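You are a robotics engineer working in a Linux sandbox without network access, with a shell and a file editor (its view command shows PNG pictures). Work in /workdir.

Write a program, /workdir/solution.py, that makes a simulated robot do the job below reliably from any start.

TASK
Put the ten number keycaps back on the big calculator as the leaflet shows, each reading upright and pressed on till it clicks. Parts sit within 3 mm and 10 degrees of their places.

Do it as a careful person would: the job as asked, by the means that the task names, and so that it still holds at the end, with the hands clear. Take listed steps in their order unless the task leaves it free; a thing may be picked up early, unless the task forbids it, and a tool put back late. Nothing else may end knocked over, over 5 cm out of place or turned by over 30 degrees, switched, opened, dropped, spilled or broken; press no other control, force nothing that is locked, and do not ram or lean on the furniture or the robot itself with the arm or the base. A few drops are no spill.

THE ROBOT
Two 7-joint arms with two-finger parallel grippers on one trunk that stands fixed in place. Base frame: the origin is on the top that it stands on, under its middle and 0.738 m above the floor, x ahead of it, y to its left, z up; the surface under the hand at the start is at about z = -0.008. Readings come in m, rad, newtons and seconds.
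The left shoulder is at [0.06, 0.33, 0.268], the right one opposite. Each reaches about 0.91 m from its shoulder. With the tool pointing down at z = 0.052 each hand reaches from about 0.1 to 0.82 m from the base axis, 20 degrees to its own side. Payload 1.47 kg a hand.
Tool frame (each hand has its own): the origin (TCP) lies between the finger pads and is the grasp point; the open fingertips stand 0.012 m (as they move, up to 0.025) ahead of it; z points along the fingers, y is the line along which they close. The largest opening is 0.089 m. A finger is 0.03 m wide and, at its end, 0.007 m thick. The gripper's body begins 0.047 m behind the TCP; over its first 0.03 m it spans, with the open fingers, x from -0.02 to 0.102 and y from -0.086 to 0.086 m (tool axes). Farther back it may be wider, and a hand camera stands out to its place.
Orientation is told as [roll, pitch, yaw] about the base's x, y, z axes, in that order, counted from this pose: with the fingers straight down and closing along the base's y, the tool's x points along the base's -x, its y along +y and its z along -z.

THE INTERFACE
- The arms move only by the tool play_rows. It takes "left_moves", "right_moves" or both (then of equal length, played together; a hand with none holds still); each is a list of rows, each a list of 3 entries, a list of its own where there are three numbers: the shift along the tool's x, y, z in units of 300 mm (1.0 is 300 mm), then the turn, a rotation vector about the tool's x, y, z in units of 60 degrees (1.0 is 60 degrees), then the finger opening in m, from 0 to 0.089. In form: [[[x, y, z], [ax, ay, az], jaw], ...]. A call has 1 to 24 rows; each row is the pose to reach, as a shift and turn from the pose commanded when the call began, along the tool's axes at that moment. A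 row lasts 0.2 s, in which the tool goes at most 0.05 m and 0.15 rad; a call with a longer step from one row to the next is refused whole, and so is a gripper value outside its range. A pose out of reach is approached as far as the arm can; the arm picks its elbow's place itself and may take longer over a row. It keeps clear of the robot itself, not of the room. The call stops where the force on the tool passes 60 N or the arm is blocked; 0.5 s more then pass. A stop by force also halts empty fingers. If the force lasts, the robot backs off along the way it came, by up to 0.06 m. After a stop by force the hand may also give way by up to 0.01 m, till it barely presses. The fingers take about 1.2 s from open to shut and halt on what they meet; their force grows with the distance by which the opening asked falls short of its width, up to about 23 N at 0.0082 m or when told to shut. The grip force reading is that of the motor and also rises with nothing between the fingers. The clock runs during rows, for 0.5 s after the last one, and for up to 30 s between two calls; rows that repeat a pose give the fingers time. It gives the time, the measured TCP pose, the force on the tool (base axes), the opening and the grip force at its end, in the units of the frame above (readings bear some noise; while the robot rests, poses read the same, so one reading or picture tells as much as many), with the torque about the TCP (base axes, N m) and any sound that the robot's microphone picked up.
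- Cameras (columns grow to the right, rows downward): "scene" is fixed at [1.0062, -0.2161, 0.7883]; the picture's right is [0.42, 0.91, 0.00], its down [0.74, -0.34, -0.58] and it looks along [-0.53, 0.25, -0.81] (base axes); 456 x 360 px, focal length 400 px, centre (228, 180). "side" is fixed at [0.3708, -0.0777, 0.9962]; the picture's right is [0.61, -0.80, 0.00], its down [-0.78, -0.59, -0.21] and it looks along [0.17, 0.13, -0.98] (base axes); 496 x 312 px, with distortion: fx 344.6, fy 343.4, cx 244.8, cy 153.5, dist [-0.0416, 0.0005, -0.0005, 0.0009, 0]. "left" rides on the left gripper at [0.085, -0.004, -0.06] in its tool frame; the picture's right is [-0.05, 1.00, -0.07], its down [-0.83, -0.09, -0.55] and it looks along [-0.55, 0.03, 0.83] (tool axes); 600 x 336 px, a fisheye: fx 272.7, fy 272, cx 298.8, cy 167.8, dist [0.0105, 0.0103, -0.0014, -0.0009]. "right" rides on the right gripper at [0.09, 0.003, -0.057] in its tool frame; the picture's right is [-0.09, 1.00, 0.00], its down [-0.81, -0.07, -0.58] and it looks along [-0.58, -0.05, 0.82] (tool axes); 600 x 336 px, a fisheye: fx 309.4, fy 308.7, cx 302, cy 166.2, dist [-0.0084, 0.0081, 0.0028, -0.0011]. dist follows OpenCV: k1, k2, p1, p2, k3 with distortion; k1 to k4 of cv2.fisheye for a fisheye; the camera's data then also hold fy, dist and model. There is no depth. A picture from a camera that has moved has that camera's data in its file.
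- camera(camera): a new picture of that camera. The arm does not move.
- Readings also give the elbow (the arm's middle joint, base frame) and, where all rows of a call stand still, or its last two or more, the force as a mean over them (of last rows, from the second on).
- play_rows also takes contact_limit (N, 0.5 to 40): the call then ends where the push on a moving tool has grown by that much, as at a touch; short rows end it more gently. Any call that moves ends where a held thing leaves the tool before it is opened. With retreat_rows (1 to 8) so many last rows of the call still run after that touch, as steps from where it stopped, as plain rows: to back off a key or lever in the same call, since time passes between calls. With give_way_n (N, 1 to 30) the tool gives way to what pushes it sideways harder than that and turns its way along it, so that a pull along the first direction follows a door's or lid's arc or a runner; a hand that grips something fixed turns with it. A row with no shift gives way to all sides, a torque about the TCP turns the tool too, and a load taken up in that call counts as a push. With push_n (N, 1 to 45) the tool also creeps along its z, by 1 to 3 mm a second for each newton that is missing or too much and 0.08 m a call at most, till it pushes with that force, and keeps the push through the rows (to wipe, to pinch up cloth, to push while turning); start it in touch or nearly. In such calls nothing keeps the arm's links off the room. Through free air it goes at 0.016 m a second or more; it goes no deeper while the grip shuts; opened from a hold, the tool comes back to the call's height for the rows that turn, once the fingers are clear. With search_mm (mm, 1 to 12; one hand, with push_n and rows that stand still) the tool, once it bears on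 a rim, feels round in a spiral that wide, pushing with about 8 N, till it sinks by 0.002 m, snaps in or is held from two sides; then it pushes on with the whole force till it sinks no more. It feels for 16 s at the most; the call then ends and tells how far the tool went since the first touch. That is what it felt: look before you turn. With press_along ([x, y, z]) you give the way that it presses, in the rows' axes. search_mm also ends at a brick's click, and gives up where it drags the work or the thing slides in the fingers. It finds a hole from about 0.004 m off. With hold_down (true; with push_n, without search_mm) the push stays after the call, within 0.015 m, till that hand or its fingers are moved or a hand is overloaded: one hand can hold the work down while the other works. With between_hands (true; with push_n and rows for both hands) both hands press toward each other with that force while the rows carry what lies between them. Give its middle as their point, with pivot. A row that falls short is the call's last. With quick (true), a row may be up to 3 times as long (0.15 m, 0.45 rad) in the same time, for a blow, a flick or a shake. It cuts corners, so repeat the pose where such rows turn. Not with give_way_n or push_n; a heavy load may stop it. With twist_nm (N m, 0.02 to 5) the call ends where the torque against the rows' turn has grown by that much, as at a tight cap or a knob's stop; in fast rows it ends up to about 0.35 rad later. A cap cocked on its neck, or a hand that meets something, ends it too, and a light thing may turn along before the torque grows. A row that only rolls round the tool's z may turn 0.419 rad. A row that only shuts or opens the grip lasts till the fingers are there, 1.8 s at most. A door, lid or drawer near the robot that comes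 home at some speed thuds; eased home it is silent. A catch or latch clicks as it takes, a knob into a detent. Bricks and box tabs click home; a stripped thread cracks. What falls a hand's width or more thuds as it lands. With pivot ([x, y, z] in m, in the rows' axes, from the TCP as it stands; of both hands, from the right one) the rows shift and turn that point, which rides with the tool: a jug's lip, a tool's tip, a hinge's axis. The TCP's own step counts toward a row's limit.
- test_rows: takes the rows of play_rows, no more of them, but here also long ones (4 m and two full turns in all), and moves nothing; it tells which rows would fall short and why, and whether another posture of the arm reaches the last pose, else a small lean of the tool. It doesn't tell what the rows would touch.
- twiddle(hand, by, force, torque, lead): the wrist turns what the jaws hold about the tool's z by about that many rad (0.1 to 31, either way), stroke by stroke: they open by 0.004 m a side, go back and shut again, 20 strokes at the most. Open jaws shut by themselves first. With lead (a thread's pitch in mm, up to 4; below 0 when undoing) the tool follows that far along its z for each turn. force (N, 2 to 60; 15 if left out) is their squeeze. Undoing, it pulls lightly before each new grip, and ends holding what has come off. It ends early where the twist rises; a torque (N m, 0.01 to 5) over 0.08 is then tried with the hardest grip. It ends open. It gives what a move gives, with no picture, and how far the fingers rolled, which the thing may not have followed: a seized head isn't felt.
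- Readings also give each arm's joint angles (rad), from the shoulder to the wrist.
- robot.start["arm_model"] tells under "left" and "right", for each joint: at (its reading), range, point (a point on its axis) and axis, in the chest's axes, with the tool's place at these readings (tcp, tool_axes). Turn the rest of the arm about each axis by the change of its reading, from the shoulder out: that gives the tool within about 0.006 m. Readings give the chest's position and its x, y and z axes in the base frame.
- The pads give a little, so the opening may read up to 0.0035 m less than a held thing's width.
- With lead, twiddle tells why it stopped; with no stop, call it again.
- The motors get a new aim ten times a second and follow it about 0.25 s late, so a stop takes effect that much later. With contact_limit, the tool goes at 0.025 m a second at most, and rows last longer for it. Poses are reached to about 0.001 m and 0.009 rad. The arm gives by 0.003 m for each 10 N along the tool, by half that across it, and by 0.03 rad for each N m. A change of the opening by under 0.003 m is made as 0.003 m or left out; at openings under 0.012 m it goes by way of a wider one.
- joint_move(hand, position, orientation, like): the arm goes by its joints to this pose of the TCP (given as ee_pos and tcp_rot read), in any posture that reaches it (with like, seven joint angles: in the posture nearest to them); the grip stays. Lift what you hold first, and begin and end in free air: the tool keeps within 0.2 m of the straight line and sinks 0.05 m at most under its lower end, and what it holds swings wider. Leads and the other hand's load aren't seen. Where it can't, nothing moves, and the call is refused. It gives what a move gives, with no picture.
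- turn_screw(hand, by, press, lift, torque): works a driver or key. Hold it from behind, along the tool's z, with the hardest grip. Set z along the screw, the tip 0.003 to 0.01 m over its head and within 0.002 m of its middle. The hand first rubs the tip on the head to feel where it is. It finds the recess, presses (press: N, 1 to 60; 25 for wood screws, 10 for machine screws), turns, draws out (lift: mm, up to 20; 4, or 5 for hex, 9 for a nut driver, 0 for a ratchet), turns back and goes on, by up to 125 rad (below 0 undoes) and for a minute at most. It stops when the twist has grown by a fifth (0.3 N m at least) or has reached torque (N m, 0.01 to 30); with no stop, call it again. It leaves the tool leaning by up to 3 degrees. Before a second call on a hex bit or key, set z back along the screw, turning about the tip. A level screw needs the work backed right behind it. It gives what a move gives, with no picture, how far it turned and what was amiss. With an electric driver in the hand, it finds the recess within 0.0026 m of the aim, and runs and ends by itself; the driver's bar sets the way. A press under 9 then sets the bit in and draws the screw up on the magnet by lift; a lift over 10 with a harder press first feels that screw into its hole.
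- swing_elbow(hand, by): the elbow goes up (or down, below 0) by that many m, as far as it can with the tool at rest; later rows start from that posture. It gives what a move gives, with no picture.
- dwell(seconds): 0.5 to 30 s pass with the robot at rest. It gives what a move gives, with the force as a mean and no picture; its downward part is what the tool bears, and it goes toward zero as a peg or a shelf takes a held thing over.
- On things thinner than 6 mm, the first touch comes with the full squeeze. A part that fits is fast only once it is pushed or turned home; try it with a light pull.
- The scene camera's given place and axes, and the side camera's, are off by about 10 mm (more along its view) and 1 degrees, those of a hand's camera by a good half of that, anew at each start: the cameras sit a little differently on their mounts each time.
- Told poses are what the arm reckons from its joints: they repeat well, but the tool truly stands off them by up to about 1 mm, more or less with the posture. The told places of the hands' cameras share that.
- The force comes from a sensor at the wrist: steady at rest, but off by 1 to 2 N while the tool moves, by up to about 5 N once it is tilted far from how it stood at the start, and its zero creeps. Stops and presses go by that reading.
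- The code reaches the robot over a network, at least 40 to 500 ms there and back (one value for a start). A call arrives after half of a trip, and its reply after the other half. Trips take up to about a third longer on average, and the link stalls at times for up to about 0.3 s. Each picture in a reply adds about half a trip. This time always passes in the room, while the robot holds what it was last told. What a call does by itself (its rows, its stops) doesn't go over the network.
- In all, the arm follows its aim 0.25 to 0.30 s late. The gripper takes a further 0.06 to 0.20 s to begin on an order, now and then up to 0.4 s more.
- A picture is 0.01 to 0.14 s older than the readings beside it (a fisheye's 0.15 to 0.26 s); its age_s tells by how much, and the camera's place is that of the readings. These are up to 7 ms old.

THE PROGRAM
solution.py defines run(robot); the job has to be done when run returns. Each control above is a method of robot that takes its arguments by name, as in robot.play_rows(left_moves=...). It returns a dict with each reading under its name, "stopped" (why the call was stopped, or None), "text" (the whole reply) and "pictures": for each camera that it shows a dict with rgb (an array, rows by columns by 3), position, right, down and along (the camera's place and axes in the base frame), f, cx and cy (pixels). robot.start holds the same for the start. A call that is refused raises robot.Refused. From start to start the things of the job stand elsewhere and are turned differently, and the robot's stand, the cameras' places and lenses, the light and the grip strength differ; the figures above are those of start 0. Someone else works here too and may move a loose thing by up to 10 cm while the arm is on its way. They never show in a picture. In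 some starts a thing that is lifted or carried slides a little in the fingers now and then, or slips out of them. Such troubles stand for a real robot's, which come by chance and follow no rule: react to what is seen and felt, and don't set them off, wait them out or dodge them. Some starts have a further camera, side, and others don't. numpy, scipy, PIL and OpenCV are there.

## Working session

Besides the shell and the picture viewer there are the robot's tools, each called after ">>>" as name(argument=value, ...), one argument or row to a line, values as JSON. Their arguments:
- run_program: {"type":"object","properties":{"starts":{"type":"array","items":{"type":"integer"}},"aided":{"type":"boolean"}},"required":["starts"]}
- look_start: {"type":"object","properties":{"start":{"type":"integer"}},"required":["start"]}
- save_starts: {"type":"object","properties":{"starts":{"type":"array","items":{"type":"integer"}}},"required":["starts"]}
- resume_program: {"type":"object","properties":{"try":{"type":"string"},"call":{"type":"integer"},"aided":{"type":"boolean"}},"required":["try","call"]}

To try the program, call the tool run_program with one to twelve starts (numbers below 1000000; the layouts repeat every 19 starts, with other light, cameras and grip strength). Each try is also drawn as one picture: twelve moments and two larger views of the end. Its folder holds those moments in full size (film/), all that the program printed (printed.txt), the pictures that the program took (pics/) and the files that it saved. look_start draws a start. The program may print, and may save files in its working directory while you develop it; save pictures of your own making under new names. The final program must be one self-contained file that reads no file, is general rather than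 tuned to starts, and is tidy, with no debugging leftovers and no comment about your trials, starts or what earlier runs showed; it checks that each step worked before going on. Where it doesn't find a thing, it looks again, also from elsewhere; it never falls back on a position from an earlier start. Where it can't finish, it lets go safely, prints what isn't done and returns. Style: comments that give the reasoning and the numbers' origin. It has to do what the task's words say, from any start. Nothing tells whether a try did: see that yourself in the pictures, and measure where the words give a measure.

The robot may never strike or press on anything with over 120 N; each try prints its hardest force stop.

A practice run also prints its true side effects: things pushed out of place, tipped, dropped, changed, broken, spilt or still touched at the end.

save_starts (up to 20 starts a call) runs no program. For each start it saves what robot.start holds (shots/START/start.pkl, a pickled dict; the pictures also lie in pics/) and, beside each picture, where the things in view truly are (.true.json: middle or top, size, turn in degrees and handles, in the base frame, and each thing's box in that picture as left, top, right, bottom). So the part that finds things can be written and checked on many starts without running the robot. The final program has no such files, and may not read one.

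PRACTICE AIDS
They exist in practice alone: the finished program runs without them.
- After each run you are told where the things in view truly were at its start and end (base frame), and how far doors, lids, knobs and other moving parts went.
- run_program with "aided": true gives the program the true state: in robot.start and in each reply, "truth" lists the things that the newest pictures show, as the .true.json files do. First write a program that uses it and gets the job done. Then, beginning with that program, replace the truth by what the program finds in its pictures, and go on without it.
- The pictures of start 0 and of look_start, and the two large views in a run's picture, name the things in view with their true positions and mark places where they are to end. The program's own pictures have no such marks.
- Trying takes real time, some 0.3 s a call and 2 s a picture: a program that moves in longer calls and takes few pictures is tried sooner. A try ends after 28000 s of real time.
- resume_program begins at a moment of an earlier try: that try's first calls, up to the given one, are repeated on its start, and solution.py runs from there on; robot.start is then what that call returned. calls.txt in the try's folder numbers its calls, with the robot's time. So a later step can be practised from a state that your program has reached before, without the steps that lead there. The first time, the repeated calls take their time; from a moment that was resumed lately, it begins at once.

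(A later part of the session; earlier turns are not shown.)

```bash
cd /workdir && cat src/i_job.py && cat src/z_log.py && cat ed.py
```

```text
# ---------------------------------------------------------------- the job

class Job:
    def __init__(self, robot):
        self.link = Link(robot)
        self.arms = [Arm(self.link, side) for side in ("left", "right")]
        self.desk = Desk(self.arms)
        self.hands = Hands(self.arms, self.desk)
        self.expected = len(PLACES)     # caps to account for, less those searched for in vain
        self.high_views = []            # the latest views of the desk from high up
        self.references = []            # views of the calculator as it was, with its pose then

    # ------------------------------------------------------------ finding things

    def map_desk(self):
        """Find the calculator and the leaflet from a safe height, then calibrate the cameras."""
        desk = self.desk
        for arm in self.arms:
            arm.jaw = OPEN
            arm.follow([raised(arm.tool, 0.38)])
        first_views = [View(picture) for picture in self.link.robot.start["pictures"].values()]
        matches = [match_keypad(view, level(0.42, 0, desk.table, 0), 0.45, steps(np.pi, 0.1), 0.004)
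                   for view in first_views]
        matches.sort(key=lambda match: -match[0])
        self.high_views.append(self.find_keypad([T[:3, 3] for _, T in matches]))
        self.locate_leaflet(first_views)
        if desk.leaflet is None:
            raise Failed("the leaflet was not found, so the hands can't go down safely")
        desk.scale = np.mean([self.calibrate_camera(arm) for arm in self.arms])
        self.locate_leaflet([])
        desk.update_trays(self.high_views)

    def locate_leaflet(self, other_views):
        """Add views from high up until they show the leaflet's stand, the tallest obstacle."""
        desk = self.desk
        for x in (0, -0.2, 0.2, -0.1, 0.1):
            view = self.hands.view(apply(desk.keypad, [x, 0.15, 0]), FROM_ABOVE, (0.53, 0.47))
            self.high_views += [view] if view else []
            found = find_leaflet(other_views + self.high_views, desk.keypad)
            if found is not None:
                desk.leaflet = found
                return

    def find_keypad(self, points):
        """Look down on the likely points, then all over the table.  Returns the view."""
        desk = self.desk
        for point in [*points, *grid([0.3, 0.55], [0, 0.3, -0.3], [desk.table])]:
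            for _ in range(2):
                view = self.hands.view(point, FROM_ABOVE, (0.46, 0.5))
                if not view:
                    break
                _, T = match_keypad(view, level(*point, 0), 0.25, steps(np.pi, 0.1), 0.004,
                                    filled=desk.filled)
                score, T = match_keypad(view, T, 0.015, steps(0.06, 0.02), 0.003,
                                        1 + steps(0.09, 0.03), desk.filled)
                point = T[:3, 3]
                # The keypad scores about 0.8 from above, other things up to 0.45.
                if score > 0.58:
                    desk.keypad = level(*point, yaw_of(T))
                    return view
        raise Failed("the calculator was not found")

    def calibrate_camera(self, arm):
        """Views that differ in side, distance and aim tell the camera's error from the
        keypad's pose.  Returns the keypad's scale."""
        desk, views = self.desk, []
        shots = [(FROM_ABOVE, 0.4, 0, 0.04), (FROM_ABOVE, 0.22, 0, -0.02),
                 (FROM_ASIDE, 0.18, 0.03, -0.02), (FROM_ASIDE, 0.18, -0.03, -0.02),
                 (FROM_ASIDE, 0.18, 0, -0.02), (FROM_ASIDE, 0.3, 0, -0.02)]
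        for _ in range(2):
            for pitches, distance, x, y in shots:
                seen = views[-2:] if pitches is FROM_ASIDE else []
                view = self.hands.view(apply(desk.keypad, [x, y, KEY_TOP]), pitches,
                                       (distance, distance + 0.04), seen, [arm])
                views += [view] if view else []
            if len(views) > 3:
                keypad, scale, share = calibrate(arm, views, desk.keypad, 0.01)
                if share > 0.6:
                    desk.keypad, desk.scale, desk.table = keypad, scale, keypad[2, 3]
                if share > 0.6 and self.feel_height(arm):
                    keypad[2, 3] = desk.table = arm.table
                    desk.keypad, desk.scale, _ = calibrate(arm, views, keypad, 1e-5)
                    if self.track_keypad(arm.look()):
                        self.high_views.append(views[0])
                        self.references = ([(views[1], desk.keypad)] + self.references
                                           + [(views[0], desk.keypad)])
                        return desk.scale
            views = []
            self.find_keypad([desk.keypad[:3, 3]])
        raise Failed(f"the {arm.side} camera could not be calibrated on the keypad")

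    def go_over(self, digit, handicaps):
        """Bring the handiest arm over a digit's place, pointing down.  `handicaps` names the
        arms to choose from, each with an extra cost."""
        desk = self.desk
        poses = [desk.seat(digit) @ grasp_of(side, 0, 0, -0.005) for side in range(4)]
        options = [(cost + arm.parked + handicaps[arm], arm, T, q) for arm in handicaps
                   for T, q, cost in zip(poses, *rate_poses(desk, arm, poses))]
        for cost, arm, T, q in sorted(options, key=lambda option: option[0]):
            if np.isfinite(cost) and self.hands.travel(arm, nudged(T, HOVER), q):
                return arm
        raise Failed("the keypad is out of reach")

    def touch_place(self, arm, digit, height):
        """With the shut fingertips, feel for something at about this height over the table at
        a digit's place.  Returns how much higher it is, or None if nothing is there."""
        desk = self.desk
        goal = apply(desk.keypad, desk.scale * (key_centre(*PLACES[digit]) + UP * height))
        goal[2] += tip_ahead(0)
        arm.set_jaw(0)
        if arm.follow([pose(arm.aim[:3, :3], goal + UP * 0.008)], contact_limit=4):
            if not arm.touch(-UP * 0.013):
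                return None
        return arm.tool[2, 3] - goal[2]

    def feel_height(self, arm):
        """Pictures leave heights in doubt by 1 to 2 mm, so touch the middle stem."""
        hover = self.go_over(5, {arm: 0}).aim
        higher = self.touch_place(arm, 5, STEM_TOP)
        arm.follow([hover], step=0.015)
        arm.set_jaw(OPEN)
        if higher is None or abs(higher) > 0.004:
            return False
        arm.table = self.desk.keypad[2, 3] + higher
        return True

    def track_keypad(self, view):
        """Fit the keypad to one view.  Seen from the hand that is about to work on it, this
        also cancels that arm's own error.  False if it isn't where it was."""
        desk = self.desk
        before = level(*desk.keypad[:2, 3], view.arm.table, yaw_of(desk.keypad))

        def moved(x):
            return before @ level(x[0], x[1], 0, x[2])

        step, share = fit_edges([view], keypad_marks(desk.filled),
                                lambda x: scaled(moved(x), desk.scale), np.zeros(3),
                                [0.004, 0.004, 0.05], (6, 4, 2, 2),
                                desk.key_boxes() + desk.display_boxes())
        if share < 0.6:
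            desk.in_doubt = True
            return False
        desk.keypad = moved(step)
        return True

    def map_again(self):
        """Find the large things anew after one of them has been moved."""
        desk = self.desk
        for _ in range(3):
            self.high_views = [self.find_keypad([desk.keypad[:3, 3]])]
            self.track_keypad(self.high_views[0])
            self.locate_leaflet([])
            desk.update_trays(self.high_views)
            view = self.hands.view(desk.keypad[:3, 3], FROM_ABOVE, (0.25, 0.3))
            if view and self.track_keypad(view):
                desk.in_doubt = False
                return
        raise Failed("the calculator has moved and was not found again")

    def caps_missing(self):
        return max(0, self.expected - len(self.desk.caps) - len(self.desk.filled))

    def take_stock(self, near=()):
        """Look round, first near the given points, until all ten caps are accounted for."""
        desk, visited = self.desk, []
        around = [(-0.27, 0), (0.27, 0), (0, 0), (-0.3, -0.2), (0.3, -0.2), (0, -0.2),
                  (-0.45, 0.15), (0.45, 0.15)]
        places = [*near, *(tray[0][:3, 3] for tray in desk.trays),
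                  *(apply(desk.keypad, [x, y, 0]) for x, y in around)]
        for x, y, _ in places:
            place = np.array([max(x, 0.15), y, desk.table])
            if self.caps_missing() and clearance(place[None], [desk.case_box()]) < 0.02:
                self.search_calculator()
            if not self.caps_missing():
                return
            view = self.hands.view(place, FROM_ABOVE, HIGH)
            if not view:
                continue
            self.high_views = self.high_views[-5:] + [view]
            desk.update_trays(self.high_views)
            misses = 0
            while misses < 3:
                spots = [(paleness, point) for paleness, point in desk.pale_spots(view)
                         if np.linalg.norm(point - place) < 0.28 and paleness > 45
                         and all(np.linalg.norm(point - old) > 0.007 for old in visited)]
                if not spots or not self.caps_missing():
                    break
                visited.append(max(spots, key=lambda spot: spot[0])[1])
                misses += not self.inspect_spot(visited[-1])
        self.expected -= self.caps_missing()

    def search_calculator(self):
        """Look for a cap that has fallen onto the calculator."""
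        desk = self.desk
        for old_view, old_keypad in self.references:
            arm, T = old_view.arm, desk.keypad @ np.linalg.inv(old_keypad) @ old_view.tool
            if not self.hands.travel(arm, T, arm.postures([T])[0][0]):
                continue
            view = arm.look()
            if not self.track_keypad(view):
                self.map_again()
                continue
            for point in desk.changed_spots(view, old_view, old_keypad)[:2]:
                point[2] = desk.floor_at(point) + 0.009
                if self.identify(point, self.hands.view(point, FROM_ABOVE, CLOSE) or view):
                    return

    def inspect_spot(self, point):
        """Look closely at a pale spot, or at the nearest one if it has been moved meanwhile."""
        for _ in range(2):
            view = self.hands.view(point, FROM_ABOVE, CLOSE)
            spots = [spot for _, spot in self.desk.pale_spots(view)] if view else []
            away = [np.linalg.norm(spot - point) for spot in spots]
            if min(away, default=1) > 0.12:
                break
            point = spots[np.argmin(away)]
            if min(away) < 0.03:
                return self.identify(point, view)
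        return None

    def identify(self, point, view_from_above):
        """Work out what lies at the point and how, and note it if it is a loose cap."""
        desk, views = self.desk, [view_from_above]
        flat = level(*point[:2], desk.floor_at(point) + CAP_HALF[2] * desk.scale, 0)
        cap = find_face_up(views[0], flat, desk.scale, 0.01, set(PLACES) - set(desk.filled))

        def look_from_aside():
            view = self.hands.view(point, FROM_ASIDE, CLOSE, views)
            views.extend([view] if view else [])

        # The second view tells where along the first one's line of sight the cap is.
        look_from_aside()
        ray = unit(views[0].camera[:3, 3] - cap.centre)
        poses = [shifted(cap.pose, ray * up) for up in np.arange(-0.006, 0.018, 0.001)]
        support = edge_support(views, CAP_MARKS, scaled(np.array(poses), desk.scale))
        cap = Cap(poses[support.argmax()], desk.scale, views).refined(FREE)
        solid = desk.key_boxes() + [desk.case_box()] + desk.cap_boxes()
        if not (cap.is_upright and cap.scores.max() > 0.88 and cap.support > 0.5):
            look_from_aside()
            look_from_aside()
            cap = max(Cap(cap.pose, desk.scale, views).refined(FREE),
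                      find_any_pose(views, point, desk.scale, solid),
                      key=lambda cap: cap.merit + 100 * clearance(cap.centre[None], solid, 0.003))
        # True fits have a support of about 0.65.
        if min(cap.support, cap.merit) < 0.42 or (cap.is_upright and cap.digit is None):
            return None
        if cap.digit in desk.filled or clearance(cap.centre[None], solid) < 0.003:
            return None
        if cap.is_upright:
            cap.pose = level(*cap.centre, yaw_of(cap.pose))
        desk.caps = [old for old in desk.caps if old.digit is None or old.digit != cap.digit]
        desk.caps.append(cap)
        views.clear()               # pictures are large, and these have done their work
        return cap

    def forget(self, cap):
        self.desk.caps = [other for other in self.desk.caps if other is not cap]

    # ------------------------------------------------------------ handling a cap

    def pick(self, cap, plan, view):
        """Check from right above that the cap is still there, and close the fingers on it."""
        desk, arm = self.desk, plan.arm
        seen = Cap(cap.pose, desk.scale, [view]).refined(SLIDING if cap.is_upright else SHIFTING)
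        moved = difference(cap.pose, seen.pose)
        if seen.support < 0.33 or np.linalg.norm(moved[:3]) > 0.003 or abs(moved[5]) > 0.1:
            return False
        grip = seen.pose @ plan.grasp
        ahead = grip[:3, 2]
        arm.jaw = plan.opening
        depth = TIP - apply(np.linalg.inv(plan.grasp), CAP_CORNERS * desk.scale)[:, 2].min()
        if not arm.follow([shifted(grip, -ahead * (depth + 0.003))], contact_limit=6):
            return False
        # Where there is room, the floor beside the cap tells its height better than pictures.
        floor = desk.floor_at(cap.centre)
        low = pose(grip[:3, :3], [*grip[:2, 3], floor + TIP + 0.002])
        room = clearance(apply(low, hand_points(plan.opening)), desk.obstacles(without=cap))
        tips_up = 2 * CAP_HALF[2] * desk.scale - depth
        if plan.to_stem and abs(grip[2, 3] - TIP - tips_up - floor) < 0.005 and room > 0.001:
            arm.touch(ahead * (depth + tips_up + 0.011))
            height = arm.tool[2, 3] - tip_ahead(plan.opening) + tips_up + TIP
            if abs(height - grip[2, 3]) > 0.0045:
                return False
            grip[2, 3] = height
        arm.follow([grip], step=0.003, contact_limit=4)
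        if np.linalg.norm((arm.tool - grip)[:3, 3]) > 0.002:
            return False
        arm.set_jaw(0)
        return self.hands.holds_cap(arm)

    def let_go(self, arm, opening):
        """Open just as far as there is room, and back off along the fingers."""
        arm.set_jaw(opening)
        arm.follow([nudged(arm.aim, HOVER)], step=0.01)
        arm.set_jaw(OPEN)
< truncated lines 296-316 >
... is None:
            return False
        # If it has slid on the way, one camera can't tell in which direction: take it anew.
        if np.linalg.norm(difference(taken, held)[:3]) > 0.0012:
            return False
        self.link.heard.clear()
        seat = desk.seat(digit) @ held
        on_stem = CLICK_TRAVEL + SOCKET_DEPTH

        def sunk():
            return seat[2, 3] + on_stem - arm.tool[2, 3]

        # The socket's mouth catches the stem from 2 mm off; beyond that, try to either side.
        for aside in (0, 0.003, -0.003):
            above = shifted(seat, aside * seat[:3, 0] + UP * (on_stem + 0.004))
            if not arm.follow([above], contact_limit=5) or not self.hands.holds_cap(arm):
                break
            # It stops 1.5 mm short of the loose seat: the fingers stay high between the keys.
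            rest = arm.force
            arm.touch(-UP * (0.004 + SOCKET_DEPTH - 0.0015), 6)
            if sunk() < 0.0035:
                arm.push_down(0.002, 10, rest, lambda: sunk() > 0.0035)
            if not self.hands.holds_cap(arm):
                break
            if sunk() > 0.0025:
                self.let_go(arm, arm.opening + 0.0025)
                return True
            arm.follow([above], step=0.006)
        arm.shift(UP * 0.01)
        return False

    def sits_on_stem(self, cap, digit):
        off = np.abs(difference(self.desk.seat(digit), cap.pose))
        return cap.digit == digit and (off < [0.002, 0.002, 0.0055, 0.15, 0.15, 0.15]).all()

    def shows_on_stem(self, view, digit):
        """One view can't tell nearer from higher, so the cap is only sought along its stem."""
        loose = shifted(self.desk.seat(digit), UP * CLICK_TRAVEL)
        return self.sits_on_stem(Cap(loose, self.desk.scale, [view]).refined(SINKING), digit)

    def press(self, arm, digit):
        """See from above that the cap sits on its stem, and push it home with the fingertips."""
        hover, view = arm.aim, arm.look()
        if not self.track_keypad(view) or not self.shows_on_stem(view, digit):
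            return False
        rest = arm.force
        higher = self.touch_place(arm, digit, KEY_TOP)
        is_on = higher is not None and higher < SOCKET_DEPTH - 0.0005
        if is_on:
            # A push fit takes up to 42 N; the robot stops itself at 60.
            arm.push_down(0.003, 48, rest, self.has_clicked)
        arm.follow([hover], step=0.015)
        arm.jaw = OPEN
        # A cap that was already level with the other keys has no click left to give.
        return is_on and (self.has_clicked() or higher < CLICK_TRAVEL / 3)

    def has_clicked(self):
        return "snap" in str(self.link.heard)

    def move_cap(self, cap, plan):
        """Carry out a plan, ending with the hand empty.  True if the cap is on its stem."""
        arm = plan.arm
        if not self.hands.travel(arm, nudged(cap.pose @ plan.grasp, HOVER), plan.q_pick):
            return False
        view, unloaded = arm.look(), arm.force
        picked = self.pick(cap, plan, view)
        self.forget(cap)
        if picked:
            view, origin = arm.look(), (arm.tool, arm.joints)
            picked = self.hands.lift(arm, unloaded)
        if picked:
            if not plan.to_stem:
                self.lay_down(arm, plan.goal, plan.q_goal, plan.grasp)
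            elif self.put_on_stem(cap.digit, plan, view):
                return True
            if self.hands.holds_cap(arm):
                self.lay_down(arm, *origin, plan.grasp, plan.opening)
        if arm.jaw == 0 or not picked:
            self.let_go(arm, plan.opening)
        return False

    def fit(self, digit):
        """Get one cap clicked on, whatever happens to it on the way.  True if it is."""
        desk, tried, last_seen = self.desk, Counter(), []
        for _ in range(16):
            if desk.in_doubt:
                self.map_again()
            self.take_stock(last_seen)
            # A cap whose digit is hidden has to be turned over to be read.
            caps = [cap for cap in desk.caps if cap.digit in (digit, None)]
            for cap in sorted(caps, key=lambda cap: -cap.scores[digit]):
                if self.sits_on_stem(cap, digit) and tried["press"] < 3:
                    self.forget(cap)
                    self.link.heard.clear()
                    arm = self.go_over(digit, {arm: 8 * tried[arm] for arm in self.arms})
                    on_stem = True
                    break
                plan = choose_plan(desk, self.arms, cap, tried)
                if plan:
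                    tried.update([plan.kind, (plan.arm.side, plan.to_stem)])
                    arm, on_stem = plan.arm, self.move_cap(cap, plan)
                    break
            else:
                # Either it isn't found or it can't be taken as it seems to lie: look afresh.
                tried["look"] += 1
                if tried["look"] > 2:
                    break
                desk.caps = [cap for cap in desk.caps if cap not in caps]
                self.expected, last_seen = len(PLACES), [cap.centre for cap in caps]
                continue
            if on_stem:
                if self.press(arm, digit):
                    return True
                tried.update(["press", arm])
            last_seen = [apply(arm.tool, [0, 0, TIP - HOVER[2]]), cap.centre]
        return False

    def check_keys(self):
        """Read the fitted keys once more.  Any that no view shows upright counts as not done."""
        desk, views, seen = self.desk, [], set()
        for aim in 2 * desk.filled:
            if aim in seen:
                continue
            view = self.hands.view(desk.seat(aim)[:3, 3], FROM_ABOVE, CLOSE[1:], views[-2:])
            if view and self.track_keypad(view):
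                views.append(view)
                seen |= {digit for digit in desk.filled if self.shows_on_stem(view, digit)}
            else:
                self.map_again()
        desk.filled = [digit for digit in desk.filled if digit in seen]

    def left_to_do(self):
        return [digit for digit in PLACES if digit not in self.desk.filled]

    def do(self):
        self.map_desk()
        # A cap that was given up gets a second turn, when the others are out of the way.
        for _ in range(2):
            for digit in self.left_to_do():
                if self.fit(digit):
                    self.desk.filled.append(digit)
            self.check_keys()
            if not self.left_to_do():
                break


def run(robot):
    job = Job(robot)
    try:
        job.do()
    except (Failed, robot.Refused) as error:
        print(f"Stopped: {error}.")
    for arm in job.arms:
        if job.hands.holds_cap(arm):
            arm.touch(-UP * 0.2)
            job.let_go(arm, arm.opening + 0.004)
        job.hands.park(arm)
    if job.left_to_do():
        print("Not done: these keycaps are not on:", *job.left_to_do())
    else:
        print("All ten keycaps are on.")


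# ======== development logging (not part of the final program)
import pickle, time, functools, traceback
np.set_printoptions(precision=3, suppress=True, linewidth=200)
_DIG = [4, 9, 1, 6, 0, 7, 2, 5, 8, 3]
_L = dict(views=[], lines=[], depth=0, calls=0, job=None, truth=None, events=[])
def _say(*a):
    j = _L['job']
    _L['lines'].append(f"[{_L['calls']:4d} {j.link.readings['time_s']:6.0f}s v{len(_L['views']):3d}] " + '  ' * _L['depth'] + ' '.join(map(str, a)))
def _f(x):
    if isinstance(x, Cap): return f"Cap({x.digit} {x.scores.max():.2f} sup{x.support:.2f} m{x.merit:.2f} at{(x.centre*1000).round(1)} tilt{np.degrees(np.arccos(np.clip(x.pose[2,2],-1,1))):.0f} yaw{np.degrees(yaw_of(x.pose)):.0f})"
    if isinstance(x, Plan): return f"Plan({x.cost:.1f} {x.kind[0]} {[int(k) for k in x.kind[1:]]} stem={x.to_stem} open{x.opening*1000:.0f} in-tool{(np.linalg.inv(x.grasp)[:3,3]*1000).round(1)} goal{(x.goal[:3,3]*1000).round()} lean{np.degrees(np.arcsin(x.goal[2,0])):.0f} q7 {x.q_pick[6]:.1f}>{x.q_goal[6]:.1f})"
    if isinstance(x, Arm): return x.side
    if isinstance(x, View): return 'view'
    if isinstance(x, np.ndarray) and x.shape == (4, 4): return f"T{(x[:3,3]*1000).round(1)}y{np.degrees(yaw_of(x)):.1f}"
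    if isinstance(x, (list, tuple)): return '(' + ','.join(map(_f, x[:4])) + ')'
    if isinstance(x, (float, np.floating)): return f"{x:.4f}"
    if isinstance(x, (np.ndarray,)): return str(x.round(4)) if x.size < 8 else 'arr'
    if isinstance(x, (int, bool, np.bool_, str, type(None))): return str(x)
    return ''
def _wrap(owner, name, args=True, extra=None):
    f = owner[name] if isinstance(owner, dict) else getattr(owner, name)
    @functools.wraps(f)
    def g(*a, **k):
        _L['depth'] += 1; t = time.time()
        try: r = f(*a, **k)
        finally: _L['depth'] -= 1
        _say(name, ' '.join(map(_f, a)) if args else '', '->', _f(r), extra(a, r) if extra else '')
        _L['events'].append((name, r if isinstance(r, (bool, np.bool_)) else r is not None))
        return r
    if isinstance(owner, dict): owner[name] = g
    else: setattr(owner, name, g)
def _state(arm): return f"{_f(arm.tool)} F{arm.force.round(1)} w{arm.opening*1000:.1f}"
def _near_truth(p):
    c = [t for t in _L['truth'] or [] if 'number' in t['name']]
    return min(c, key=lambda t: np.linalg.norm(t['centre'] - p)) if c else None
def _looked(a, v):
    arm = a[0]
    _L['views'].append(dict(v.lens, rgb=cv2.imencode('.png', v.lens['rgb'])[1], tool=arm.tool, side=arm.side, opening=arm.opening, q=arm.joints, truth=_L['truth'], call=_L['calls'], keypad=_L['job'].desk.keypad, filled=list(_L['job'].desk.filled), caps=[(c.pose, c.digit) for c in _L['job'].desk.caps]))
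    t = _near_truth(apply(arm.tool, [0, 0, .025])); s = _state(arm)
    if t and np.linalg.norm(t['centre'] - apply(arm.tool, [0, 0, .025])) < .06: s += f" true in-tool {(apply(np.linalg.inv(arm.tool), t['centre'])*1000).round(1)} tilt{t['tilt']}"
    return s
class _Robot:
    def __init__(s, r): s.r = r; s.start = r.start; s.Refused = r.Refused
    def __getattr__(s, n):
        def g(**k):
            try: r = getattr(s.r, n)(**k)
            except s.r.Refused as e:
                _say('REFUSED', n, e, k.get('hand'), np.round(k.get('position', 0), 3), np.round(k.get('like', 0), 2)); _L['events'].append(('refused', False)); raise
            _L['calls'] += 1
            if n == 'camera': _L['truth'] = r.get('truth')
            if r.get('heard'): _say('HEARD', r['heard'])
            if 'left the' in r['text'] or 'leaves' in r['text'] or 'slip' in r['text']: _say('TEXT', r['text'][-300:].replace('\n', ' '))
            if r.get('stopped') and 'as much as was asked' not in r['stopped']: _say('STOPPED', r['stopped']); _L['events'].append(('stop:' + r['stopped'][:50], False))
            for q in r:
                if 'out of reach' in q: _say('REACH', q[:12], str(r[q])[:140]); _L['events'].append(('reach', False))
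            if n == 'play_rows' and _L.get('press'):
                _say('   ', _state(_L['press']))
            return r
        return g
_run, _init, _press = run, Job.__init__, Arm.push_down
def _i(s, robot): _init(s, robot); _L['job'] = s
def _p(arm, *a):
    _L['press'] = arm
    try: return _press(arm, *a)
    finally: _L['press'] = None
Job.__init__, Arm.push_down = _i, _p
for _n in [n for n in vars(Job) if not n.startswith('_') and n not in ('forget', 'has_clicked', 'track_keypad', 'caps_missing', 'left_to_do') and callable(getattr(Job, n))]: _wrap(Job, _n)
_wrap(Job, 'track_keypad', extra=lambda a, r: _f(a[0].desk.keypad) + ' share %.2f' % _L['share'])
_fe = fit_edges
def fit_edges(*a, **k):
    r = _fe(*a, **k); _L['share'] = r[1]; return r
_wrap(Hands, 'lift', True, lambda a, r: _state(a[1]))
_wrap(Hands, 'carry', False, lambda a, r: _state(a[1]))
_wrap(Hands, 'transfer', False, lambda a, r: a[1].side + ' ' + _f(a[2]) + str(a[1].joints.round(1)))
_descend = Hands.descend
def _de(s, arm, T):
    r = _descend(s, arm, T)
    if not r: _say('DESCENT FAILED', _f(T), s.desk.in_doubt); _L['events'].append(('descend', False))
    return r
Hands.descend = _de
_wrap(Arm, 'look', extra=_looked)
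for _n in ('touch', 'set_jaw'): _wrap(Arm, _n, extra=lambda a, r: _state(a[0]))
for _n in ('find_leaflet', 'calibrate', 'choose_plan', 'find_any_pose', 'find_face_up', 'find_held'): _wrap(globals(), _n, False)
for _n in ('changed_spots',): _wrap(Desk, _n, False)
CHAOS = 0.5
_carry, _dropped, _rng = Hands.carry, set(), np.random.default_rng()
def _chaos_carry(s, arm, goal, q, grasp):
    ok = _carry(s, arm, goal, q, grasp); n = len(s.desk.filled)
    if CHAOS and ok and n not in _dropped and clearance(goal[None, :3, 3] * [1, 1, 0], [s.desk.case_box()]) < 0.01:
        _dropped.add(n)
        if _rng.random() < CHAOS:
            off = _rng.normal(0, 0.02, 2) * (_rng.random() < 0.7)
            arm.follow([shifted(arm.aim, [0, 0, 0.012 * off.any()]), shifted(arm.aim, [*off, 0.012 * off.any()])], contact_limit=4)
            arm.set_jaw(0.03); arm.shift(UP * 0.02); arm.set_jaw(0); _say('CHAOS drop', off); _L['events'].append(('chaos', False))
            return False
    return ok
Hands.carry = _chaos_carry
_identify = Job.identify
def _id(s, point, v):
    c = _identify(s, point, v); loose = [t for t in _L['truth'] or [] if 'number' in t['name'] and all(np.linalg.norm(s.desk.seat(d)[:3, 3] - t['centre']) > 0.003 for d in s.desk.filled)]
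    if loose:
        t = min(loose, key=lambda t: np.linalg.norm(t['centre'] - point)); bad = c is not None and (np.linalg.norm(c.centre - t['centre']) > 0.0035 or abs(np.degrees(np.arccos(np.clip(c.pose[2, 2], -1, 1))) - t['tilt']) > 10)
        _say('TRUE', np.array(t['centre']) * 1000, 'tilt', t['tilt'], 'yaw', t['yaw'], 'point off', ((point - t['centre']) * 1000).round(), 'WRONG' if bad else '')
        if bad: _L['events'].append(('wrong pose', False))
    return c
Job.identify = _id
def run(robot):
    t = time.time()
    try: _run(_Robot(robot))
    finally:
        j = _L['job']; d = j.desk
        open('trace.txt', 'w').write('\n'.join(_L['lines']) + '\n')
        pickle.dump(dict(start=robot.start, log=_L['views'], err={a.side: a.camera_error for a in j.arms}, desk=dict(vars(d), caps=[])), open('log.pkl', 'wb'))
        print('filled', d.filled, 'real', round(time.time() - t), 'pics', len(_L['views']), 'fails', dict(Counter(n for n, r in _L['events'] if not r and n not in ('touch', 'set_jaw', 'take_stock', 'let_go', 'do', 'sits_on_stem', 'map_desk', 'search_calculator', 'check_keys', 'move_cap', 'locate_leaflet', 'shows_on_stem'))), 'laid', sum(n == 'lay_down' for n, r in _L['events']))
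def sub(f,a,b,n=1):
    import glob; f=glob.glob(f'/workdir/src/{f}_*.py')[0]
    s=open(f).read(); assert s.count(a)>=1,(f,a)
    assert n==0 or s.count(a)==n,(f,a,s.count(a)); open(f,'w').write(s.replace(a,b))
def cut(f,a,b,new):
    import glob; f=glob.glob(f'/workdir/src/{f}_*.py')[0]
    s=open(f).read(); i=s.index(a); j=s.index(b,i) if b else len(s); open(f,'w').write(s[:i]+new+s[j:])
```

```bash
cd /workdir && sed -n 290,322p src/i_job.py; cat src/a_head.py
```

```text
    def let_go(self, arm, opening):
        """Open just as far as there is room, and back off along the fingers."""
        arm.set_jaw(opening)
        arm.follow([nudged(arm.aim, HOVER)], step=0.01)
        arm.set_jaw(OPEN)

    def lay_down(self, arm, goal, q, grasp, opening=OPEN):
        if not self.hands.carry(arm, shifted(goal, UP * 0.006), q, grasp):
            return False
        if arm.follow([shifted(goal, UP * 0.004)], contact_limit=4):
            arm.touch(-UP * 0.008)
        self.let_go(arm, opening)
        return True

    def put_on_stem(self, digit, plan, view_when_taken):
        """Slide the held cap onto its stem and let go.  False if it is not on."""
        desk, arm = self.desk, plan.arm
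        taken = find_held(view_when_taken, plan.grasp, digit, desk.scale)
        if taken is None or np.linalg.norm(difference(plan.grasp, taken)[:3]) > 0.004:
            return False
        if not self.hands.carry(arm, shifted(plan.goal, UP * 0.02), plan.q_goal, plan.grasp):
            return False
        # Cap and stems are measured in one picture, so the camera's error drops out.
        view = arm.look()
        held = find_held(view, plan.grasp, digit, desk.scale)
        if not self.track_keypad(view) or held is None:
            return False
        # If it has slid on the way, one camera can't tell in which direction: take it anew.
        if np.linalg.norm(difference(taken, held)[:3]) > 0.0012:
            return False
        self.link.heard.clear()
        seat = desk.seat(digit) @ held
"""Put the ten number keycaps back on the calculator.

The hand cameras map the desk and are calibrated on the calculator's own keys.  Each cap's
digit and pose come from fitting its shape to close views.  In the leaflet's order each cap is
then taken, slid onto its stem, let go, and pressed with the shut fingertips until it clicks.
Caps that lie awkwardly are first moved or turned over.  Lengths are in m, poses are 4 x 4.
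"""
import itertools
from collections import Counter, namedtuple

import cv2
import numpy as np
from scipy import ndimage
from scipy.optimize import least_squares
from scipy.spatial import ConvexHull
from scipy.spatial.transform import Rotation

# The leaflet's steps, in its order: digit -> (column, row), counted from the 5 to the right
# and toward the display.
PLACES = {9: (1, 1), 8: (0, 1), 7: (-1, 1), 6: (1, 0), 5: (0, 0), 4: (-1, 0),
          3: (1, -1), 2: (0, -1), 1: (-1, -1), 0: (-1, -2)}
FIXED_KEYS = [(c, r) for c in (-2, 2) for r in (1, 0, -1, -2)] + [(0, -2), (1, -2)]

# Part sizes, measured by camera and touch, for a calculator 171 mm wide.  Calculator and caps
# share one scale factor, which is found at run time from the spacing of the stems.
KEY_PITCH = np.array([0.02877, 0.02774])
PLATE_TOP, STEM_TOP, KEY_TOP = 0.0206, 0.0275, 0.0342       # above the table
STEM_HALF = 0.0032
# From the stem of the 5: the case, and the black plate under the keys.
BODY_X, BODY_FRONT, DISPLAY_FRONT, BODY_BACK = 0.0855, -0.0777, 0.056, 0.1283
DISPLAY_LOW, DISPLAY_HIGH = 0.024, 0.057                    # its slope's two ends
PLATE_LOW, PLATE_HIGH = np.array([-0.0767, -0.0711, 0.0205]), np.array([0.0767, 0.0434, PLATE_TOP])
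CAP_HALF = np.array([0.01032, 0.0098, 0.0067])
SKIRT = 0.008               # the cap's sides are upright this far up, then they taper
SOCKET_DEPTH = 0.006        # from touching the stem to sitting loosely on it
CLICK_TRAVEL = 0.0012       # and from there to home
TRAY_RIM, TRAY_FLOOR = 0.046, 0.014                         # heights per length of the tray
RIM_HALF = 0.0025
LEAFLET_WIDTH, LEAFLET_HEIGHT, LEAFLET_SLOPE = 0.42, 0.305, np.radians(60)

POLE = np.zeros(2)                                          # the mast between the two arms
RANDOM = np.random.default_rng(0)
UP = np.array([0.0, 0.0, 1.0])
FINGERS_DOWN = np.diag([-1.0, 1.0, -1.0])                   # the tool's axes at zero angles


class Failed(Exception):
    """A step did not work; the text says which."""


# ---------------------------------------------------------------- geometry

def turn(axis, angle):
    return Rotation.from_euler(axis, angle).as_matrix()


def pose(rotation=np.eye(3), position=(0, 0, 0)):
    T = np.eye(4)
    T[:3, :3], T[:3, 3] = rotation, position
    return T


def shifted(T, by):
    return pose(T[:3, :3], T[:3, 3] + by)


def nudged(T, step):
    """T after a shift (step[:3]) and a turn (step[3:]) in its own axes."""
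    return T @ pose(Rotation.from_rotvec(step[3:]).as_matrix(), step[:3])


def difference(T, to):
    """The step for which nudged(T, step) equals `to`."""
    D = np.linalg.inv(T) @ to
    return np.r_[D[:3, 3], Rotation.from_matrix(D[:3, :3]).as_rotvec()]


def apply(T, points):
    return np.asarray(points, float) @ T[:3, :3].T + T[:3, 3]


def between(start, goal, step):
    """Poses on the straight way to the goal, at most `step` and 0.13 rad (one row) apart."""
    whole = difference(start, goal)
    n = int(max(np.linalg.norm(whole[:3]) / step, np.linalg.norm(whole[3:]) / 0.13)) + 1
    return [nudged(start, whole * k / n) for k in range(1, n + 1)]


def raised(T, height):
    return shifted(T, UP * max(0, height - T[2, 3]))


def level(x, y, z, yaw):
    return pose(turn("z", yaw), (x, y, z))


def yaw_of(T):
    return np.arctan2(T[1, 0], T[0, 0])


def unit(v):
    return v / np.linalg.norm(v, axis=-1, keepdims=True)


def wrapped(angle):
    return (angle + np.pi) % (2 * np.pi) - np.pi


def grid(*axes):
    return np.stack(np.meshgrid(*axes, indexing="ij"), -1).reshape(-1, len(axes)).astype(float)


def in_batches(function, items):
    """function(items), worked out piecemeal so that its arrays stay small."""
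    return np.concatenate([function(items[k:k + 500]) for k in range(0, len(items), 500)])


def pointing_down(yaw, pitch=0.0):
    """Tool axes with level jaws; a positive pitch raises the camera's side of the hand."""
    return turn("z", yaw) @ turn("y", pitch) @ FINGERS_DOWN


def box(frame, low, high, is_round=False):
    """An obstacle, square or a cylinder: (base-to-box transform, half sizes, is_round)."""
    low, high = np.array(low, float), np.array(high, float)
    return np.linalg.inv(frame @ pose(position=(low + high) / 2)), (high - low) / 2, is_round


def clearance(points, boxes, enough=0.06):
    """Least distance of each set of points (..., n, 3) from the boxes, negative inside."""
    least = np.full(np.shape(points)[:-2], enough)
    flat = np.reshape(points, (-1, 3)).T
    middle, extent = (flat.max(1) + flat.min(1)) / 2, np.ptp(flat, axis=1) / 2
    for inverse, half, is_round in boxes:
        R = inverse[:3, :3]
        if (np.abs(apply(inverse, middle)) - np.abs(R) @ extent - half).max() < enough:
            x, y, z = np.abs(R @ flat + inverse[:3, 3:])
            level = np.hypot(x, y) - half[0] if is_round else np.maximum(x - half[0], y - half[1])
            outside = np.maximum(level, z - half[2]).reshape(np.shape(points)[:-1])
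            least = np.minimum(least, outside.min(-1))
    return least


def placed(poses, points):
    """The points as they lie at each of the poses."""
    poses = np.asarray(poses)
    return points @ poses[:, :3, :3].transpose(0, 2, 1) + poses[:, None, :3, 3]


def tip_ahead(opening):
    """How far the fingertips stand ahead of the TCP (measured by touching the table)."""
    return np.interp(opening, [0, 0.018, 0.03, 0.04, 0.06, 0.089],
                     [0.0239, 0.025, 0.0247, 0.0238, 0.0207, 0.0119])


def finger_points(opening, side):
    """Outline of one finger in tool axes.  It is 30 mm wide and 7 mm thick at its end, and
    steps out 8 mm above that."""
    across, inner, tip = np.linspace(-0.015, 0.015, 7), opening / 2, tip_ahead(opening)
    profile = [(0, 0), (0.0035, 0), (0.007, 0), (0.012, 0.008), (0.017, 0.02), (0, 0.06),
               (0.024, 0.06)]
    return np.array([(x, side * (inner + out), tip - up) for x in across for out, up in profile])


# The gripper's body and the camera on its boom, in tool axes, with a few mm to spare.
BODY_POINTS = np.vstack([grid([-0.024, 0.024], np.linspace(-0.08, 0.08, 7), [-0.042]),
                         grid([0.07, 0.107], [-0.02, 0, 0.02], [-0.043, -0.08]),
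                         grid([-0.07, 0.045], [-0.06, 0, 0.06], [-0.095, -0.16, -0.26])])


def hand_points(opening):
    return np.vstack([finger_points(opening, 1), finger_points(opening, -1), BODY_POINTS])


# ---------------------------------------------------------------- pictures

class View:
    """A picture with its camera.  A hand's views follow that hand's calibration."""

    numbers = itertools.count()

    def __init__(self, picture, arm=None):
        self.lens, self.arm, self.number = picture, arm, next(View.numbers)
        self.rgb = np.asarray(picture["rgb"], np.float32)
        # Square roots give edges in shade their due.  The least of red, green and blue tells
        # pale things from the coloured table and trays.
        smooth = cv2.GaussianBlur(self.rgb, (0, 0), 0.6)
        self.tones = np.sqrt(np.dstack([smooth, smooth.min(2)]) + 16)
        axes = np.array([picture["right"], picture["down"], picture["along"]]).T
        self.told = pose(Rotation.from_matrix(axes).as_matrix(), picture["position"])
        self.valid = np.ones(self.rgb.shape[:2], np.float32)
        if arm:
            self.tool = arm.tool
            for side in (1, -1):
                self.valid[self.outline(apply(self.tool, finger_points(arm.opening, side)))] = 0

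    @property
    def camera(self):
        return nudged(self.told, self.arm.camera_error) if self.arm else self.told

    def project(self, points):
        camera, lens = self.camera, self.lens
        x, y, z = np.moveaxis((np.asarray(points) - camera[:3, 3]) @ camera[:3, :3], -1, 0)
        k = lens.get("dist", np.zeros(5))
        if lens.get("model") == "fisheye":
            r = np.hypot(x, y) + 1e-12
            t = np.arctan2(r, z)
            gain = t * np.polyval([k[3], k[2], k[1], k[0], 1], np.minimum(t * t, 2.0)) / r
            u, v = x * gain, y * gain
        else:
            x, y = np.clip(np.array([x, y]) / np.maximum(z, 1e-3), -1.5, 1.5)
            r2 = x * x + y * y
            gain = np.polyval([k[4], k[1], k[0], 1], r2)
            u = x * gain + 2 * k[2] * x * y + k[3] * (r2 + 2 * x * x)
            v = y * gain + k[2] * (r2 + 2 * y * y) + 2 * k[3] * x * y
        return np.stack([lens["cx"] + lens["f"] * u,
                         lens["cy"] + lens.get("fy", lens["f"]) * v], -1)

    def outline(self, points):
        """Mask of the pixels that a convex body through these points covers."""
        mask = np.zeros(self.rgb.shape[:2], np.uint8)
        cv2.fillConvexPoly(mask, cv2.convexHull(np.int32(self.project(points).round())), 1)
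        return mask > 0

    def hidden_by(self, boxes):
        """Mask of the pixels that the boxes cover.  A fisheye bends long edges, so each box
        is drawn in short pieces."""
        mask = np.zeros(self.rgb.shape[:2], bool)
        for inverse, half, _ in boxes:
            pieces = np.ceil(half / 0.03)
            piece = block(-half / pieces, half / pieces)
            for index in grid(*map(np.arange, pieces)):
                corners = apply(np.linalg.inv(inverse), piece + half * ((2 * index + 1) / pieces - 1))
                if ((corners - self.told[:3, 3]) @ self.told[:3, 2]).min() > 0.01:
                    mask |= self.outline(corners)
        return mask

    def sample(self, points):
        """Colours at a 2-D array of points, and whether the picture shows each of them."""
        pixels = self.project(points)
        return read(self.rgb, pixels), read(self.valid, pixels, cv2.BORDER_CONSTANT) > 0.99


def read(image, pixels, border=cv2.BORDER_REPLICATE):
    return cv2.remap(image, np.float32(pixels), None, cv2.INTER_LINEAR, borderMode=border)


def plane(frame, xs, ys, z=0.0):
    """Points of a plane of the frame, indexed [y, x]."""
    x, y = np.meshgrid(xs, ys)
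    return apply(frame, np.stack([x, y, np.full_like(x, z)], -1))


def steps(half, step):
    n = int(round(half / step))
    return np.arange(-n, n + 1) * step


def disc(diameter):
    return cv2.getStructuringElement(cv2.MORPH_ELLIPSE, (diameter, diameter))


def peak(scores):
    """The highest score and its (x, y) from the map's middle, to a fraction of a cell."""
    y, x = np.unravel_index(np.argmax(scores), scores.shape)
    at = np.array([x, y], float)
    if 0 < x < scores.shape[1] - 1 and 0 < y < scores.shape[0] - 1:
        for k, (a, b, c) in enumerate((scores[y, x - 1:x + 2], scores[y - 1:y + 2, x])):
            at[k] += (c - a) / (2 * (2 * b - a - c) + 1e-9)
    return scores[y, x], at - (np.array(scores.shape[::-1]) - 1) / 2
```

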